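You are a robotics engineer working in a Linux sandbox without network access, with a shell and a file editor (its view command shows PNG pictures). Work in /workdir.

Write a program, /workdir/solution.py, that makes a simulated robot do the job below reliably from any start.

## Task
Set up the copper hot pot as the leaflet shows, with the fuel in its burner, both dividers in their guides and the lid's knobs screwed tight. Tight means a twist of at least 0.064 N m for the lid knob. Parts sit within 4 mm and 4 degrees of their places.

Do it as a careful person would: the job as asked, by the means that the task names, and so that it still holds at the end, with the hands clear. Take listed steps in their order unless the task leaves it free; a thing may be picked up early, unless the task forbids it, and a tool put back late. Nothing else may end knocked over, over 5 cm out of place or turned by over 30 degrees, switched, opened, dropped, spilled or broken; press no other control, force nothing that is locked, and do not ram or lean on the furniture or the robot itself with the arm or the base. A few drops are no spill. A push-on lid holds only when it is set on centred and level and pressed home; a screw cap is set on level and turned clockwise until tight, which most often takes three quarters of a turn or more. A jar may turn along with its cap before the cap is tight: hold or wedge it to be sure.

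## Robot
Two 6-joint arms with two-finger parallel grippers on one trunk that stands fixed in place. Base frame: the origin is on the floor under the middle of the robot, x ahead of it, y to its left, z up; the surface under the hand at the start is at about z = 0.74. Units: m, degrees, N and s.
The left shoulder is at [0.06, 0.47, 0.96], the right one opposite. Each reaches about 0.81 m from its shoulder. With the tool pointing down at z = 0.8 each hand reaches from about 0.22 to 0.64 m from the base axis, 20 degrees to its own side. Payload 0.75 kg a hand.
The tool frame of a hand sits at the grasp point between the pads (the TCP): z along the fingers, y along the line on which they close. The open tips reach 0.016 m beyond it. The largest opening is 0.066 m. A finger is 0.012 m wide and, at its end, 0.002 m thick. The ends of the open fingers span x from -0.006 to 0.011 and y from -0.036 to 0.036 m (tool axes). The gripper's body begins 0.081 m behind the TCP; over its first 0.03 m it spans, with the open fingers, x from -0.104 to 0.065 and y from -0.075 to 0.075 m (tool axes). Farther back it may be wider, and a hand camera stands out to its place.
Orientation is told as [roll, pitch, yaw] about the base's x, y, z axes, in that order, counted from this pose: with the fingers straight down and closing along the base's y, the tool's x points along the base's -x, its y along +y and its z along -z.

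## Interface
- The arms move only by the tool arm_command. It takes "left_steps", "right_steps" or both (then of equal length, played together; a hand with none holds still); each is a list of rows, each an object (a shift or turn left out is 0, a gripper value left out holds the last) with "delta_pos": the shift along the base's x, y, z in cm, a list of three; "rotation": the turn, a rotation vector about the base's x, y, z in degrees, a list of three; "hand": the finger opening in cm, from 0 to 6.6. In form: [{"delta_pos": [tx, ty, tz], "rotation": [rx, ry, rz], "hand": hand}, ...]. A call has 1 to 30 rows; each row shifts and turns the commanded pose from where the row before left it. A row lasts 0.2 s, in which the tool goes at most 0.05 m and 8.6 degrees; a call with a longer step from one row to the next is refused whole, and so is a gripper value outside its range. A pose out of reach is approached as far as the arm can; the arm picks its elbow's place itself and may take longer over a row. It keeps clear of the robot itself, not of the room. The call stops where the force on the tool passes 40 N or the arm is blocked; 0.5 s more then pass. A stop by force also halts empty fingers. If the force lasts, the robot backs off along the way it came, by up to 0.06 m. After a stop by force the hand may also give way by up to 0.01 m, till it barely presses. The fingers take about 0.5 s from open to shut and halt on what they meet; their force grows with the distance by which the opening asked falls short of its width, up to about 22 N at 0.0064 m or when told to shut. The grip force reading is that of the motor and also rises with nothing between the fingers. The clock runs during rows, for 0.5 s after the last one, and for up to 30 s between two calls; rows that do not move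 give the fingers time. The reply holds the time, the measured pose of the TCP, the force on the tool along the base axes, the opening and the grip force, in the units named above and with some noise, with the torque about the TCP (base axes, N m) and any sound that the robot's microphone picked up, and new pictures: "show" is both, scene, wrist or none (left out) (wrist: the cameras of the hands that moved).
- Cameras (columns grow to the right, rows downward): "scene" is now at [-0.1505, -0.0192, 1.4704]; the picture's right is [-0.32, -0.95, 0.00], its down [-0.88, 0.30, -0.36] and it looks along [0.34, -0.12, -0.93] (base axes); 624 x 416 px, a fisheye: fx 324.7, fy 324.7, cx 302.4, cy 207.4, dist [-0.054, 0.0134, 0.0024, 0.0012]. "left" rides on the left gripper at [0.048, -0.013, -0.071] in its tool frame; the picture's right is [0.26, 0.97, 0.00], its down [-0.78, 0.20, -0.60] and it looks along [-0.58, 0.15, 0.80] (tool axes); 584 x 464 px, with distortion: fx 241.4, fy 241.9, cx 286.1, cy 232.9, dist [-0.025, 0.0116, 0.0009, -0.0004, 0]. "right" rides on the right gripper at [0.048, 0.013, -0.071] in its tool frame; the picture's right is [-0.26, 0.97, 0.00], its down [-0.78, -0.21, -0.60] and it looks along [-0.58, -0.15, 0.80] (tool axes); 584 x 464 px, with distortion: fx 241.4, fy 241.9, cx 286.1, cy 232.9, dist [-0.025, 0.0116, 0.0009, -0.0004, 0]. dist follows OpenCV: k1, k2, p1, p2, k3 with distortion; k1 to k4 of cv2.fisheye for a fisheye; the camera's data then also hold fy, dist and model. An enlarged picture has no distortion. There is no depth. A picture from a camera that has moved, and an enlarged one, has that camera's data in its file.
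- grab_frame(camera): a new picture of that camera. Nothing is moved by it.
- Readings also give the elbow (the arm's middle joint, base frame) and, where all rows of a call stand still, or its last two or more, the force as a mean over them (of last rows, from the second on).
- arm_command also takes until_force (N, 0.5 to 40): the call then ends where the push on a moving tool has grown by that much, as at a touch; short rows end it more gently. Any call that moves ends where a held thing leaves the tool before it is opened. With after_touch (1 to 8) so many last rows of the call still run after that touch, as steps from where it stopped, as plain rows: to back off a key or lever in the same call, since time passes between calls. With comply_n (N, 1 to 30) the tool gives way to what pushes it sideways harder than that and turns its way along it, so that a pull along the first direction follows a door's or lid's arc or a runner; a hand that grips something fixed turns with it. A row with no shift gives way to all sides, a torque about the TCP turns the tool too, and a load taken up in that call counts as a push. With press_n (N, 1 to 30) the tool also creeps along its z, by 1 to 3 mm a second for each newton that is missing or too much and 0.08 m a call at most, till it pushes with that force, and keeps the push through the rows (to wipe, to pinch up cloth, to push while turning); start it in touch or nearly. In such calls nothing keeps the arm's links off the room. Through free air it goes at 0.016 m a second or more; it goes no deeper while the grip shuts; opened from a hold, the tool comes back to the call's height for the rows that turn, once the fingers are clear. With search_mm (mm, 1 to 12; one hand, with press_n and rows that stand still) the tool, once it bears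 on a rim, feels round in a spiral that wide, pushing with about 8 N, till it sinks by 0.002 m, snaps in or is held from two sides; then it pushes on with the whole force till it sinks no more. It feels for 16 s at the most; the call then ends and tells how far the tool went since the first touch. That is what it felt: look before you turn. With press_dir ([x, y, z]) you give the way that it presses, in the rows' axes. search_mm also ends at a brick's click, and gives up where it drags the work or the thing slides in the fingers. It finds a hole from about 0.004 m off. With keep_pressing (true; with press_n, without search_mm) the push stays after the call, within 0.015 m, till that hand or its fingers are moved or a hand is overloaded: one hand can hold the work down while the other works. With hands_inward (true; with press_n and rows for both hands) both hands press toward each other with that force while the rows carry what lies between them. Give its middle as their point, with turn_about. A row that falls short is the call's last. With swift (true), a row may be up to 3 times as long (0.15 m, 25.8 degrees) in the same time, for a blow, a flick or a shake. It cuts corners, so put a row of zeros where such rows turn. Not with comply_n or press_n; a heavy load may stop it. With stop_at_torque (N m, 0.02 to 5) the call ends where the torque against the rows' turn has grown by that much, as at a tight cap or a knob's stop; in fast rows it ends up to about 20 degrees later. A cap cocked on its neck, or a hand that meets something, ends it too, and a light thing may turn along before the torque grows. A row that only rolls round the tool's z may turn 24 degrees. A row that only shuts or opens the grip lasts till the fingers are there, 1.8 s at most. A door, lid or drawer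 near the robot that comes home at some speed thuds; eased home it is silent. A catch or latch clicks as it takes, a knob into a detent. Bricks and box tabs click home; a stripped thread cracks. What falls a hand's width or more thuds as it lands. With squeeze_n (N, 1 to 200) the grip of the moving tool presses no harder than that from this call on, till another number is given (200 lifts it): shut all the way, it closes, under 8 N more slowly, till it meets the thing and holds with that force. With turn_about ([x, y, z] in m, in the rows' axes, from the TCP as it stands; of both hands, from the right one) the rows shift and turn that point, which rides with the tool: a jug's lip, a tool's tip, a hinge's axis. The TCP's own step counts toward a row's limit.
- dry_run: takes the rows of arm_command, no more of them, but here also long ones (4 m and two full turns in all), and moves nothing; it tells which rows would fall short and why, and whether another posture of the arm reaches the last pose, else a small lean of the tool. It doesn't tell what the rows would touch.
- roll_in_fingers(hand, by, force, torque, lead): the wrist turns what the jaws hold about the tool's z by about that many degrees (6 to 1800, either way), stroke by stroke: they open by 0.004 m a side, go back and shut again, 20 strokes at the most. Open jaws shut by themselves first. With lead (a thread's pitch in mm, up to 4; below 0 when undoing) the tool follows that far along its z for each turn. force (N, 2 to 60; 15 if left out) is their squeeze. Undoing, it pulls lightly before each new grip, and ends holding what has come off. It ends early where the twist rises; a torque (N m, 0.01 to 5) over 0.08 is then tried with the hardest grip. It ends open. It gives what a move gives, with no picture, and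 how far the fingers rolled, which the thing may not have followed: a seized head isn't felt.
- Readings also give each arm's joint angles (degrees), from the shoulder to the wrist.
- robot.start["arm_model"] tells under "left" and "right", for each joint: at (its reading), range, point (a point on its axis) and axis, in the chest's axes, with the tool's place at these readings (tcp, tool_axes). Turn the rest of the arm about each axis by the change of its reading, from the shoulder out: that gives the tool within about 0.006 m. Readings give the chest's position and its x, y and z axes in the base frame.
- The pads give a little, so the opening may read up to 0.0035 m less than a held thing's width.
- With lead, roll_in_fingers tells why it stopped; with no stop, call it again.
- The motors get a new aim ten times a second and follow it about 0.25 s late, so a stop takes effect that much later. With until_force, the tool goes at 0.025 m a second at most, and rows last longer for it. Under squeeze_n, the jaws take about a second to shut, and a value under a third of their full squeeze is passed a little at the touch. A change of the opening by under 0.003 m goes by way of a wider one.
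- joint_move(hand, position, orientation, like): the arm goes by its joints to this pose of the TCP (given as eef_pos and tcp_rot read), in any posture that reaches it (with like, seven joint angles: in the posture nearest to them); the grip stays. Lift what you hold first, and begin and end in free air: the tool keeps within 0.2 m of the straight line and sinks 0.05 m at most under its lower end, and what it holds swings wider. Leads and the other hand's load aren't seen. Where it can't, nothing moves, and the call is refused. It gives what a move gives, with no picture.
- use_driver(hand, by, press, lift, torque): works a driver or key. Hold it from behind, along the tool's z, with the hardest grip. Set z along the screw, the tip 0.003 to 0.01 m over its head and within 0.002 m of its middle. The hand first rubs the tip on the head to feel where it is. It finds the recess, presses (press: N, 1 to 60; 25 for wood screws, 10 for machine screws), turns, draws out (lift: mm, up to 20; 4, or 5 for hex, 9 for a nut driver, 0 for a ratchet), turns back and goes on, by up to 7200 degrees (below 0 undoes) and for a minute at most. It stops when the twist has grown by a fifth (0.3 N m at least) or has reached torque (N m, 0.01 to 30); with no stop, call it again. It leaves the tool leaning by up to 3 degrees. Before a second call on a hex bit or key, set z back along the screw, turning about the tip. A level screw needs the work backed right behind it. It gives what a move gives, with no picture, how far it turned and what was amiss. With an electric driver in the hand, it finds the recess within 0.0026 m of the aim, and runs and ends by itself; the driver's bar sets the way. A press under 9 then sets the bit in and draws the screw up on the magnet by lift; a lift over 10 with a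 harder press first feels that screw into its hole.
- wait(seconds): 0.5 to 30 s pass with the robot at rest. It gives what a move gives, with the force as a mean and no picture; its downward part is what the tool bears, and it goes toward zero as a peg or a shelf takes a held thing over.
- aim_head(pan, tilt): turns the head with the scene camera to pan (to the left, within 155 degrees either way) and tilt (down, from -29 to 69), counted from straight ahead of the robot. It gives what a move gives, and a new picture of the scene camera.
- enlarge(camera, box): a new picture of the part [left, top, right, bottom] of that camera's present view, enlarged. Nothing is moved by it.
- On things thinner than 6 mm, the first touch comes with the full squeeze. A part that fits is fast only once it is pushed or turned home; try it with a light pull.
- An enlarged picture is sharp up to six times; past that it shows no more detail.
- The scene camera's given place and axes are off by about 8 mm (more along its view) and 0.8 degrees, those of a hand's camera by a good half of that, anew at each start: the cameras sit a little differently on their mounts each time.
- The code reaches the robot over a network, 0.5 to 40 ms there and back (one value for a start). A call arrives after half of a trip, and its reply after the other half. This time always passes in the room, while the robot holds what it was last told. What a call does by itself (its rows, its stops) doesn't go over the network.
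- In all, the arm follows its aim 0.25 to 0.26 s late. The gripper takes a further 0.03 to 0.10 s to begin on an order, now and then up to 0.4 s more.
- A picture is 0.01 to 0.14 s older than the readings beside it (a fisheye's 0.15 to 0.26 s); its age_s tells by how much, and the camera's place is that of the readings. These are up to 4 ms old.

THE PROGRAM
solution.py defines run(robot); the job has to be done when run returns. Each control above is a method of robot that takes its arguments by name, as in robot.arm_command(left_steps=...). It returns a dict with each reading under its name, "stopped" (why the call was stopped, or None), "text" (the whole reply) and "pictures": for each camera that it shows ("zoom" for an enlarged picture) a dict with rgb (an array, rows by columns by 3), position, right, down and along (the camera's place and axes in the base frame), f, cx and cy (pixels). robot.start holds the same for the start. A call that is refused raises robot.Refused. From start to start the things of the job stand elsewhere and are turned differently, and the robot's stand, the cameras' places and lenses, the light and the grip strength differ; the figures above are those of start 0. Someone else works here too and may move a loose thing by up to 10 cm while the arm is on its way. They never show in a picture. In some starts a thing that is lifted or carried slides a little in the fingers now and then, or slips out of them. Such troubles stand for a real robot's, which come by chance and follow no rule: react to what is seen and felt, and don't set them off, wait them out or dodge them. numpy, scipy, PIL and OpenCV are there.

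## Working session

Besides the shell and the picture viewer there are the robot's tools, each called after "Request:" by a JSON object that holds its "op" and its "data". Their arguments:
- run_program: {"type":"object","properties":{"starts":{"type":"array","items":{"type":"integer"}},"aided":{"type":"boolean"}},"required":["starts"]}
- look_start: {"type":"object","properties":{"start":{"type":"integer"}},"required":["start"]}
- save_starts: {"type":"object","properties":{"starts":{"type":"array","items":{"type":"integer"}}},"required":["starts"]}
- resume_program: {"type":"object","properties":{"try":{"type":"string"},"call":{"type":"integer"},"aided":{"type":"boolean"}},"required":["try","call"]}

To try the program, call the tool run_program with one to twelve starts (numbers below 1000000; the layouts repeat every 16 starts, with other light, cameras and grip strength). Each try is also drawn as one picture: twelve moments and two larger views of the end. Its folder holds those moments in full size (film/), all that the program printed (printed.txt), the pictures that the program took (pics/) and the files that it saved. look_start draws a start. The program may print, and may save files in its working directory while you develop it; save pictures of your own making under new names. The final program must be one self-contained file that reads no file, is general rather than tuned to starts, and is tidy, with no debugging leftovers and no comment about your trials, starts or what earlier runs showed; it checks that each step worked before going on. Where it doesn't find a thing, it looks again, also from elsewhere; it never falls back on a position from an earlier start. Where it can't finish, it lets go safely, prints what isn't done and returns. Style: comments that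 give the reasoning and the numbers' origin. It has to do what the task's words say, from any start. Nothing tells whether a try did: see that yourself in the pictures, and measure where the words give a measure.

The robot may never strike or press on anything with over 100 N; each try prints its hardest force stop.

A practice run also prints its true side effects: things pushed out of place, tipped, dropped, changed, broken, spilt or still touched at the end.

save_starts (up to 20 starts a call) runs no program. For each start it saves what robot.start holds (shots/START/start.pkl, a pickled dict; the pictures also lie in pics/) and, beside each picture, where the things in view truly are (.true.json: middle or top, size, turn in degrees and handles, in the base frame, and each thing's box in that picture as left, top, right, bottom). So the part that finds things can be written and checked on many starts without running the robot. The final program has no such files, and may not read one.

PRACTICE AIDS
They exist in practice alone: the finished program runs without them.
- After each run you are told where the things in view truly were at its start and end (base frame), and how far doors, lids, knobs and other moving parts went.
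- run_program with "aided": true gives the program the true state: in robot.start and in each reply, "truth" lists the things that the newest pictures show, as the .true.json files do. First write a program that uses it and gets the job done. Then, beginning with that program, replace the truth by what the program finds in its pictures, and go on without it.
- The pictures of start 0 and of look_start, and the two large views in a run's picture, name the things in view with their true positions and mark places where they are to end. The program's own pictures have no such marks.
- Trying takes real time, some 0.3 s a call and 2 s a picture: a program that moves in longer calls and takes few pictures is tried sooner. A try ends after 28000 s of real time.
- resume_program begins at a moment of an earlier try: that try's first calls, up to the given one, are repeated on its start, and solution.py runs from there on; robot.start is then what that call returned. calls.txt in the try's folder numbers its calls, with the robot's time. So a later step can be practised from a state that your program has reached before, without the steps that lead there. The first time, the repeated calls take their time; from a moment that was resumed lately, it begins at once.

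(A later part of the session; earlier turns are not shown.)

View /tmp/a.png

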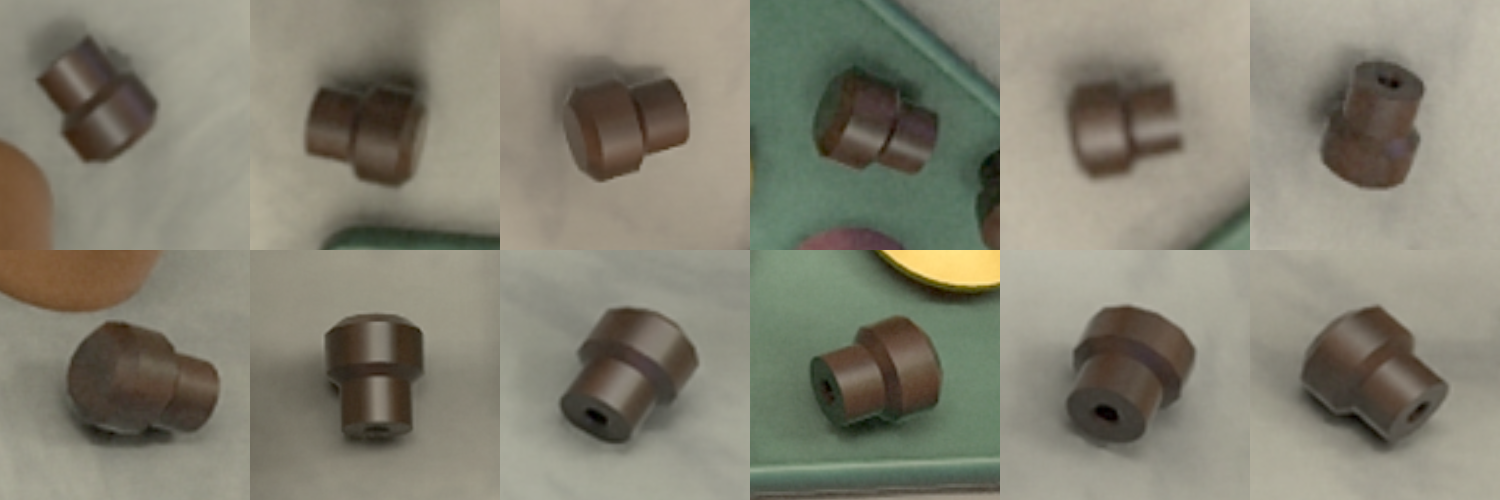

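```bash
cd /workdir && wc src/*.py
```

```text
     8    106    553 src/00_head.py
    92    300   2195 src/10_geometry.py
   162   1052   7526 src/20_solids.py
   135   1156   7518 src/25_parts.py
   265   1571  12703 src/30_vision.py
   177   1206   9699 src/35_finding.py
   336   2279  17741 src/40_arm.py
   429   2919  23942 src/50_table.py
   190   1359  10206 src/60_planning.py
   285   1595  12935 src/70_handling.py
   389   2385  20320 src/80_job.py
  2468  15928 125338 total
```

```bash
cd /workdir && cat src/00_head.py src/10_geometry.py src/20_solids.py src/25_parts.py
```

```text
"""Sets up the copper hot pot as its leaflet shows.

The head's camera makes a map of the table by fitting the parts' outlines to its pictures. The arms
are soft and their readings are off by millimetres and degrees, so before each grasp and each
insertion the hand's camera measures where the hand and its load truly are on that map. The base is
pulled to where both arms reach, and the parts go on it in the leaflet's order. Each is looked at once
it has been let go; whatever has slipped, fallen or been moved is searched for and taken up again.
"""
import collections
import contextlib
import functools
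import itertools

import cv2
import numpy as np
from scipy import ndimage
from scipy.spatial import ConvexHull
from scipy.spatial.transform import Rotation

MM = 1e-3
DEG = np.pi / 180
UP = np.array([0.0, 0.0, 1.0])


# ---------------------------------------------------------------- poses

def rot(vector):
    return cv2.Rodrigues(np.asarray(vector, float))[0]


def rot_y(angle):
    c, s = np.cos(angle), np.sin(angle)
    return np.array([[c, 0, s], [0, 1, 0], [-s, 0, c]])


def rot_z(angle):
    c, s = np.cos(angle), np.sin(angle)
    return np.array([[c, -s, 0], [s, c, 0], [0, 0, 1]])


def pose(position, axes=None):
    T = np.eye(4)
    T[:3, 3] = position
    if axes is not None:
        T[:3, :3] = axes
    return T


def inverse(T):
    return pose(-T[:3, 3] @ T[:3, :3], T[:3, :3].T)


def apply(T, points):
    return np.asarray(points) @ T[:3, :3].T + T[:3, 3]


def shifted(T, shift):
    return pose(T[:3, 3] + shift, T[:3, :3])


def nudged(T, twist):
    """T shifted by twist[:3] and turned about its own origin by twist[3:], in outer axes."""
    return pose(T[:3, 3] + twist[:3], rot(twist[3:]) @ T[:3, :3])


def twist_between(A, B):
    """The twist that nudges A onto B."""
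    turn = Rotation.from_matrix(B[:3, :3] @ A[:3, :3].T).as_rotvec()
    return np.concatenate([B[:3, 3] - A[:3, 3], turn])


def yaw_of(T):
    return np.arctan2(T[1, 0] - T[0, 1], T[0, 0] + T[1, 1])


def tilt_of(T):
    return np.arccos(np.clip(T[2, 2], -1, 1))


def wrapped(angle, period=2 * np.pi):
    return (angle + period / 2) % period - period / 2


def length(vectors):
    return np.sqrt(np.einsum("...i,...i", vectors, vectors))


def unit(vectors):
    return vectors / (length(vectors)[..., None] + 1e-12)


def aligned(T, axis, wanted, pivot=(0, 0, 0)):
    """T turned the shortest way, about its point `pivot`, so that its `axis` points along `wanted`."""
    now = T[:3, :3] @ axis
    cross = np.cross(now, wanted)
    axes = rot(unit(cross) * np.arctan2(length(cross), now @ wanted)) @ T[:3, :3]
    return pose(apply(T, pivot) - axes @ pivot, axes)


TURNS = [pose(0, rot_z(a * DEG)) for a in range(0, 360, 15)]


# ---------------------------------------------------------------- solids
# Each solid tells its edges as seen from an eye, which sight lines it cuts, and points all
# over its skin. Sizes are given in mm and kept in m.

GRAZE = 0.4 * MM    # a sight line that leaves a solid within this distance only starts on it


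def line_points(a, b, spacing):
    count = int(min(max(length(b - a) / spacing, 2), 40))
    share = (np.arange(count)[:, None] + 0.5) / count
    return a + share * (b - a), np.tile(unit(b - a), (count, 1))


class Lathe:
    """A solid of revolution about an upright axis through (0, y).

    profile: the corners (r, z) anticlockwise round its section. A corner marked "o" shows as a
    circle, one marked "^" only where both of its sides face the eye; at one marked "|" begins
    a side whose outline shows.
    """

    def __init__(self, *profile, y=0.0):
        self.profile = np.array([corner[:2] for corner in profile], float) * MM
        self.rings, self.creases, self.walls = (
            [i for i, corner in enumerate(profile) if mark in "".join(corner[2:])] for mark in "o^|")
        self.axis = np.array([0, y * MM, 0])

    def circle(self, r, z, count, first=0.0):
        a = first + np.arange(count) * 2 * np.pi / count
        c, s = np.cos(a), np.sin(a)
        return np.stack([r * c, r * s, z + 0 * a], 1) + self.axis, np.stack([-s, c, 0 * a], 1)

    def edges(self, eye, spacing):
        eye = eye - self.axis
        bearing, reach = np.arctan2(eye[1], eye[0]), np.hypot(eye[0], eye[1])
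        for i in self.rings + self.creases:
            r, z = self.profile[i]
            points, tangents = self.circle(r, z, int(min(max(2 * np.pi * r / spacing, 12), 200)), bearing)
            if i in self.creases:
                dr, dz = np.diff(self.profile[i - 1:i + 2], axis=0).T
                outward = np.cross(tangents, UP) @ eye - r
                facing = (outward[:, None] * dz > (eye[2] - z) * dr).all(1)
                points, tangents = points[facing], tangents[facing]
            yield points, tangents
        for i in self.walls:
            (r0, z0), (r1, z1) = self.profile[i], self.profile[i + 1]
            cosine = (r0 + (r1 - r0) * (eye[2] - z0) / (z1 - z0)) / (reach + 1e-9)
            for side in (-1, 1) if abs(cosine) < 0.95 else ():
                out = rot_z(bearing + side * np.arccos(cosine))[:, 0]
                yield line_points(self.axis + r0 * out + z0 * UP, self.axis + r1 * out + z1 * UP, spacing)

    def hides(self, points, eye):
        span = length(eye - points)[:, None]
        way, points = (eye - points) / span, points - self.axis
        r0, z0 = self.profile.T
        r1, z1 = np.roll(self.profile, -1, 0).T
        z1 = np.where(np.abs(z1 - z0) < 1e-6, z0 + 1e-6, z1)    # a flat side as a very blunt cone
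        slope = (r1 - r0) / (z1 - z0)
        radius, growth = r0 + slope * (points[:, 2:] - z0), slope * way[:, 2:]
        a = (way[:, :2] ** 2).sum(1)[:, None] - growth ** 2
        b = (way[:, :2] * points[:, :2]).sum(1)[:, None] - radius * growth
        c = (points[:, :2] ** 2).sum(1)[:, None] - radius ** 2
        hidden = np.zeros(len(points), bool)
        with np.errstate(invalid="ignore", divide="ignore"):
            root = np.sqrt(b * b - a * c)
            for t in ((-b - root) / a, (-b + root) / a):
                share = (points[:, 2:] + t * way[:, 2:] - z0) / (z1 - z0)
                hidden |= ((t > GRAZE) & (t < span) & (share >= 0) & (share <= 1)).any(1)
        return hidden

    def skin(self, spacing):
        corners = np.vstack([self.profile, self.profile[:1]])
        section = np.vstack([np.linspace(a, b, int(length(b - a) / spacing) + 1, endpoint=False)
                             for a, b in zip(corners, corners[1:])])
        return np.vstack([self.circle(r, z, int(2 * np.pi * r / spacing) + 1)[0] for r, z in section])


class Prism:
    """A convex solid between two polygons with as many corners each. `shows` names the edges
    to look for in pictures: those of the "first" or "second" polygon, or of the "sides"."""

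    def __init__(self, first, second, shows=""):
        self.first, self.second = a, b = np.array(first) * MM, np.array(second) * MM
        lines = {"first": zip(a, np.roll(a, 1, 0)), "second": zip(b, np.roll(b, 1, 0)), "sides": zip(a, b)}
        self.lines = [line for name in shows.split() for line in lines[name]]
        planes = np.unique(ConvexHull(np.vstack([a, b])).equations.round(9), axis=0)
        self.normals, self.levels = planes[:, :3], -planes[:, 3]

    def edges(self, eye, spacing):
        for a, b in self.lines:
            if length(b - a) > spacing:
                yield line_points(a, b, spacing)

    def hides(self, points, eye):
        span = length(eye - points)
        rate = (eye - points) @ self.normals.T / span[:, None] + 1e-12
        crossing = (self.levels - points @ self.normals.T) / rate
        enter = np.where(rate < 0, crossing, 0).max(1).clip(0)
        leave = np.minimum(np.where(rate > 0, crossing, 9).min(1), span)
        return leave - enter > GRAZE

    def skin(self, spacing):
        ends = [np.tile(self.first.mean(0), (len(self.first), 1)), self.first,
                self.second, np.tile(self.second.mean(0), (len(self.first), 1))]
        layers = np.vstack([np.linspace(a, b, int(length(b - a).max() / spacing) + 1, endpoint=False)
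                            for a, b in zip(ends, ends[1:])])
        return np.vstack([np.linspace(a, b, int(length(b - a) / spacing) + 1, endpoint=False)
                          for layer in layers for a, b in zip(layer, np.roll(layer, 1, 0))])


def block(z0, z1, lower, upper=None, shows=""):
    """A prism with a rectangle (x0, x1, y0, y1) at each of two heights."""
    return Prism(*([(x0, y0, z), (x1, y0, z), (x1, y1, z), (x0, y1, z)]
                   for z, (x0, x1, y0, y1) in ((z0, lower), (z1, upper or lower))), shows)


class Rod:
    """A thin round bar; with no radius, a plain line."""

    def __init__(self, a, b, radius=0.0):
        self.a, self.b, self.radius = np.array(a) * MM, np.array(b) * MM, radius * MM

    def edges(self, eye, spacing):
        aside = self.radius * unit(np.cross(self.b - self.a, eye - self.a)) if self.radius else 0
        for side in (-1, 1) if self.radius else (0,):
            yield line_points(self.a + side * aside, self.b + side * aside, spacing)

    def hides(self, points, eye):
        return np.zeros(len(points), bool)

    def skin(self, spacing):
        return np.linspace(self.a, self.b, int(length(self.b - self.a) / spacing) + 2)


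class Body:
    """Something with a pose, made of solids."""

    def __init__(self, T, solids=(), middle=(0, 0, 0), span=0.0):
        self.T, self.solids = T, solids
        self.middle, self.span = np.array(middle, float), span    # a ball that holds it all

    @property
    def at(self):
        return self.T[:3, 3]

    @property
    def centre(self):
        return apply(self.T, self.middle)

    def hides(self, points, eye):
        hidden = np.zeros(len(points), bool)
        ahead = self.centre - eye
        far = length(points - eye)
        along = np.minimum((points - eye) @ ahead / far, far)
        near = length((points - eye) * (along / far)[:, None] - ahead) < self.span
        if near.any():
            back = inverse(self.T)
            points, eye = apply(back, points[near]), apply(back, eye)
            hidden[near] = np.any([solid.hides(points, eye) for solid in self.solids], 0)
        return hidden


# ---------------------------------------------------------------- the things of the job
# Shapes in mm, measured from close-up pictures; z counts from each part's foot.

TABLE = 0.74            # the map is laid so that the table top has this height
TRAY_FLOOR = 5 * MM
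WIDE_OPEN = 66 * MM
TIGHT = 0.064           # N m, as the task asks


class Kind:
    """A sort of part.

    grip: where the fingertips go, closing along the part's y; width: the opening that holds it;
    girth: the height and the opening at which it is held across its widest place, once it has fallen over;
    seat: its foot's place on the part `on`; depth: how far it slides in to get there;
    play: how far off it may be and still slide in, by the chamfers;
    drop: how far over its seat it is let go, where the fingers cannot follow it;
    lean: how far the fingers may lean from its axis, in degrees;
    is_round: turning it about its axis changes nothing; weight: in N, where the arm feels it.
    """

    def __init__(self, name, colour, solids, grip=(0, 0, 0), width=0, girth=(), on=None, seat=(0, 0, 0),
                 depth=0, play=4, drop=0, lean=60, is_round=True, weight=0.0):
        self.name, self.colour, self.solids, self.on = name, colour, solids, on
        self.grip, self.width, self.girth = np.array(grip) * MM, width * MM, [size * MM for size in girth]
        self.seat, self.depth, self.play, self.drop = np.array(seat) * MM, depth * MM, play * MM, drop * MM
        self.lean, self.is_round, self.weight = lean, is_round, weight
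        self.skin = np.vstack([solid.skin(9 * MM) for solid in solids])
        self.height, self.radius = self.skin[:, 2].max(), length(self.skin[:, :2]).max()
        self.middle = self.height / 2 * UP
        self.span = length(self.skin - self.middle).max() + 3 * MM

    def fine_skin(self):
        return np.vstack([solid.skin(2 * MM) for solid in self.solids])


def pot_fittings():
    """Both handles, and the ribs that guide the dividers."""
    for s in (-1, 1):
        yield Rod((97.4 * s, -10, 44), (97.4 * s, 10, 44), 2.35)
        yield block(11, 48.5, (26 * s, 32.5 * s, -5, 5))
        yield block(11, 48.5, (70.5 * s, 77 * s, -5, 5))
        for t in (-1, 1):
            yield Rod((81 * s, 17 * t, 44), (91 * s, 17 * t, 44), 2.35)
            yield Rod((26.5 * s, 4 * t, 49.9), (32 * s, 4 * t, 49.9), 1.0)
            yield Rod((71 * s, 4 * t, 49.9), (76.5 * s, 4 * t, 49.9), 1.0)


BASE = Kind("base", "brass", [Lathe(
    (0, 0), (80, 0), (80, 6, "o"), (60.5, 6, "o"), (60.5, 14, "^"), (59, 14), (56, 11), (56, 6, "o"),
    (31.5, 6, "o"), (31.5, 14, "^"), (30, 14), (27, 11), (27, 6, "o"), (0, 6))],
    grip=(0, 58.2, 7), width=3.5, weight=9.0)
CUP = Kind("burner cup", "steel", [Lathe(
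    (0, 0), (24.5, 0), (26, 1.5, "o|"), (26, 28, "o"), (23.3, 28, "o"), (22.5, 27), (22.5, 5, "o"), (0, 5))],
    grip=(0, 0, 16), width=51, girth=(14, 51), on=BASE, seat=(0, 0, 6), depth=8)
FUEL = Kind("fuel tablet", "pink", [Lathe(
    (0, 0), (18.5, 0), (20, 1.5, "o|"), (20, 18.5, "o"), (18.5, 20, "o"), (0, 20))],
    grip=(0, 0, 13), width=38.5, girth=(10, 38.5), on=CUP, seat=(0, 0, 4), depth=24, play=3, drop=14)
RING = Kind("flame ring", "steel", [Lathe(
    (28.5, 0), (30, 0, "o|"), (30, 10, "o"), (16.5, 10, "o|"), (16.5, 22, "^"), (13, 22, "o"), (13, 7, "o"),
    (27, 7, "o"), (27, 1.5))],
    grip=(0, 0, 13.5), width=32, girth=(5, 59), on=CUP, seat=(0, 0, 21), depth=7, play=2.5)
STAND = Kind("pot stand", "brass", [Lathe((52, 0, "o"), (55, 0, "o|"), (55, 66, "o"), (52.2, 66, "o"))],
             grip=(0, 53.5, 47), width=2.6, on=BASE, seat=(0, 0, 6), depth=8, lean=10, weight=1.0)
POT = Kind("pot", "copper", [Lathe(
    (46, 0), (48, 0), (51, 3), (51, 7), (69, 7, "o"), (75, 12, "o"), (80.1, 20.1, "o|"), (80.1, 55.5),
    (81.4, 57.2, "o"), (80.3, 58.6, "o"), (77.1, 58.3, "o"), (77.1, 19.5), (70.8, 11, "o"), (26, 11, "o|"),
    (26, 68.3, "|"), (21, 103), (24.6, 104), (24.6, 106.5, "o"), (21, 106.5, "|"), (21, 116.5),
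    (19.7, 118.5, "o"), (17.9, 118.5, "o"), (23, 68), (23, 7), (46, 7)), *pot_fittings()],
    grip=(0, 0, 95), width=48.5, on=STAND, seat=(0, 0, 59), depth=7, lean=20, is_round=False, weight=5.0)
DIVIDER = Kind("divider", "steel", [Prism(*(
    [(-16.5, y, 0), (16.5, y, 0), (24.4, y, 9), (24.4, y, 39.6), (-24.4, y, 39.6), (-24.4, y, 9)]
    for y in (-1.75, 1.75)), shows="first second")],
    grip=(0, 0, 27), width=3, girth=(26, 47.5), on=POT, seat=(51.5, 0, 11), depth=37, play=1.6, is_round=False)
LID = Kind("lid", "copper", [Lathe(
    (71, 0), (74, 0, "o"), (76, 2), (76, 6), (82, 6), (82, 8.3, "o"), (73, 16.1, "o"), (30, 16.1, "o|"),
    (30, 30, "o"), (27, 30, "o"), (27, 14.8, "o"), (29, 13), (71, 13))]
    + [Lathe((0, 16), (2.5, 16.5, "|"), (2.5, 24, "o"), (1.8, 26), (0, 27), y=y) for y in (-56.7, 56.7)],
    grip=(0, 0, 19.5), width=59.5, on=POT, seat=(0, 0, 52), depth=6, play=2.5, is_round=False, weight=2.3)
KNOB = Kind("lid knob", "black", [Lathe(
    (3, 0, "o"), (8.9, 0, "o|"), (8.9, 11), (12.2, 14.2, "o|"), (12.2, 24, "o"), (10, 26.6), (0, 26.6),
    (0, 12), (3, 12))],
    grip=(0, 0, 15), width=23.5, girth=(19, 23.5), on=LID, seat=(0, 56.7, 16), depth=11, play=2)
PIPE = Kind("chimney pipe", "copper", [Lathe(
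    (23.5, 0), (25, 0, "o|"), (25, 50, "o"), (22.6, 50, "o"), (22, 49), (22, 1.5))],
    grip=(0, 0, 32), width=49, girth=(25, 49), on=POT, seat=(0, 0, 106.5), depth=12)
CAP = Kind("chimney cap", "brass", [Lathe(
    (0, 0), (19, 0, "o"), (21, 2, "|"), (21, 7), (26, 7), (26, 9.5, "o"), (7, 13.5, "o|"), (7, 26, "o"),
    (5, 28), (0, 28))],
    grip=(0, 0, 16.5), width=12.5, girth=(8, 51), on=PIPE, seat=(0, 0, 43), depth=7)
LEAFLET_ORDER = (BASE, CUP, FUEL, RING, STAND, POT, DIVIDER, DIVIDER, LID, KNOB, KNOB, PIPE, CAP)


def tray_rim():
    for s in (-1, 1):
        yield block(0, 11, (163 * s, 167 * s, -154, 154))
        yield block(0, 11, (-167, 167, 150 * s, 154 * s))
        yield Rod((167.7 * s, -145, 11.5), (167.7 * s, 145, 11.5))
        yield Rod((-158, 154.7 * s, 11.5), (158, 154.7 * s, 11.5))


TRAY_HALF = np.array([168, 155]) * MM
TRAY = Kind("tray", "green", [block(0, 4.5, (-166, 166, -153, 153)), *tray_rim()], is_round=False)
RACK = Kind("divider rack", "wood", [block(0, 12, (-45, 45, -35, 35), shows="second")], is_round=False)
RACK_SLOTS = [pose([x * MM, 0, 0], rot_z(90 * DEG)) for x in (-28, 28)]
LEAFLET = Kind("leaflet", "paper", [
    block(0, 265, (0, 193, -209, 209), (187, 193, -209, 209)), Rod((-1, -210, 3), (-1, 210, 3)),
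    Rod((-1, -210, 3), (92, -210, 134)), Rod((-1, 210, 3), (92, 210, 134))], is_round=False)


class Part(Body):
    def __init__(self, kind, T):
        super().__init__(T, kind.solids, kind.middle, kind.span)
        self.kind = kind
        self.anchor = T         # where it was last measured with care; later fits start from this
        self.seated = False     # it is in its place in the hot pot
        self.threaded = False   # a knob has been turned on its stud
        self.tight = False      # and is screwed down
        self.doubtful = False   # it needs a close look
        self.lost = False       # it needs a search
        self.steps = self.failures = 0

    @property
    def done(self):
        return self.seated and (self.tight or self.kind is not KNOB)

    def put(self, T):
        self.T = self.anchor = T


PLATE = Part(Kind("front of the plate that the arms stand on", "black", [block(0, 30, (-88, 0, -620, 620))]),
             pose([0.178, 0, 0.805]))
```

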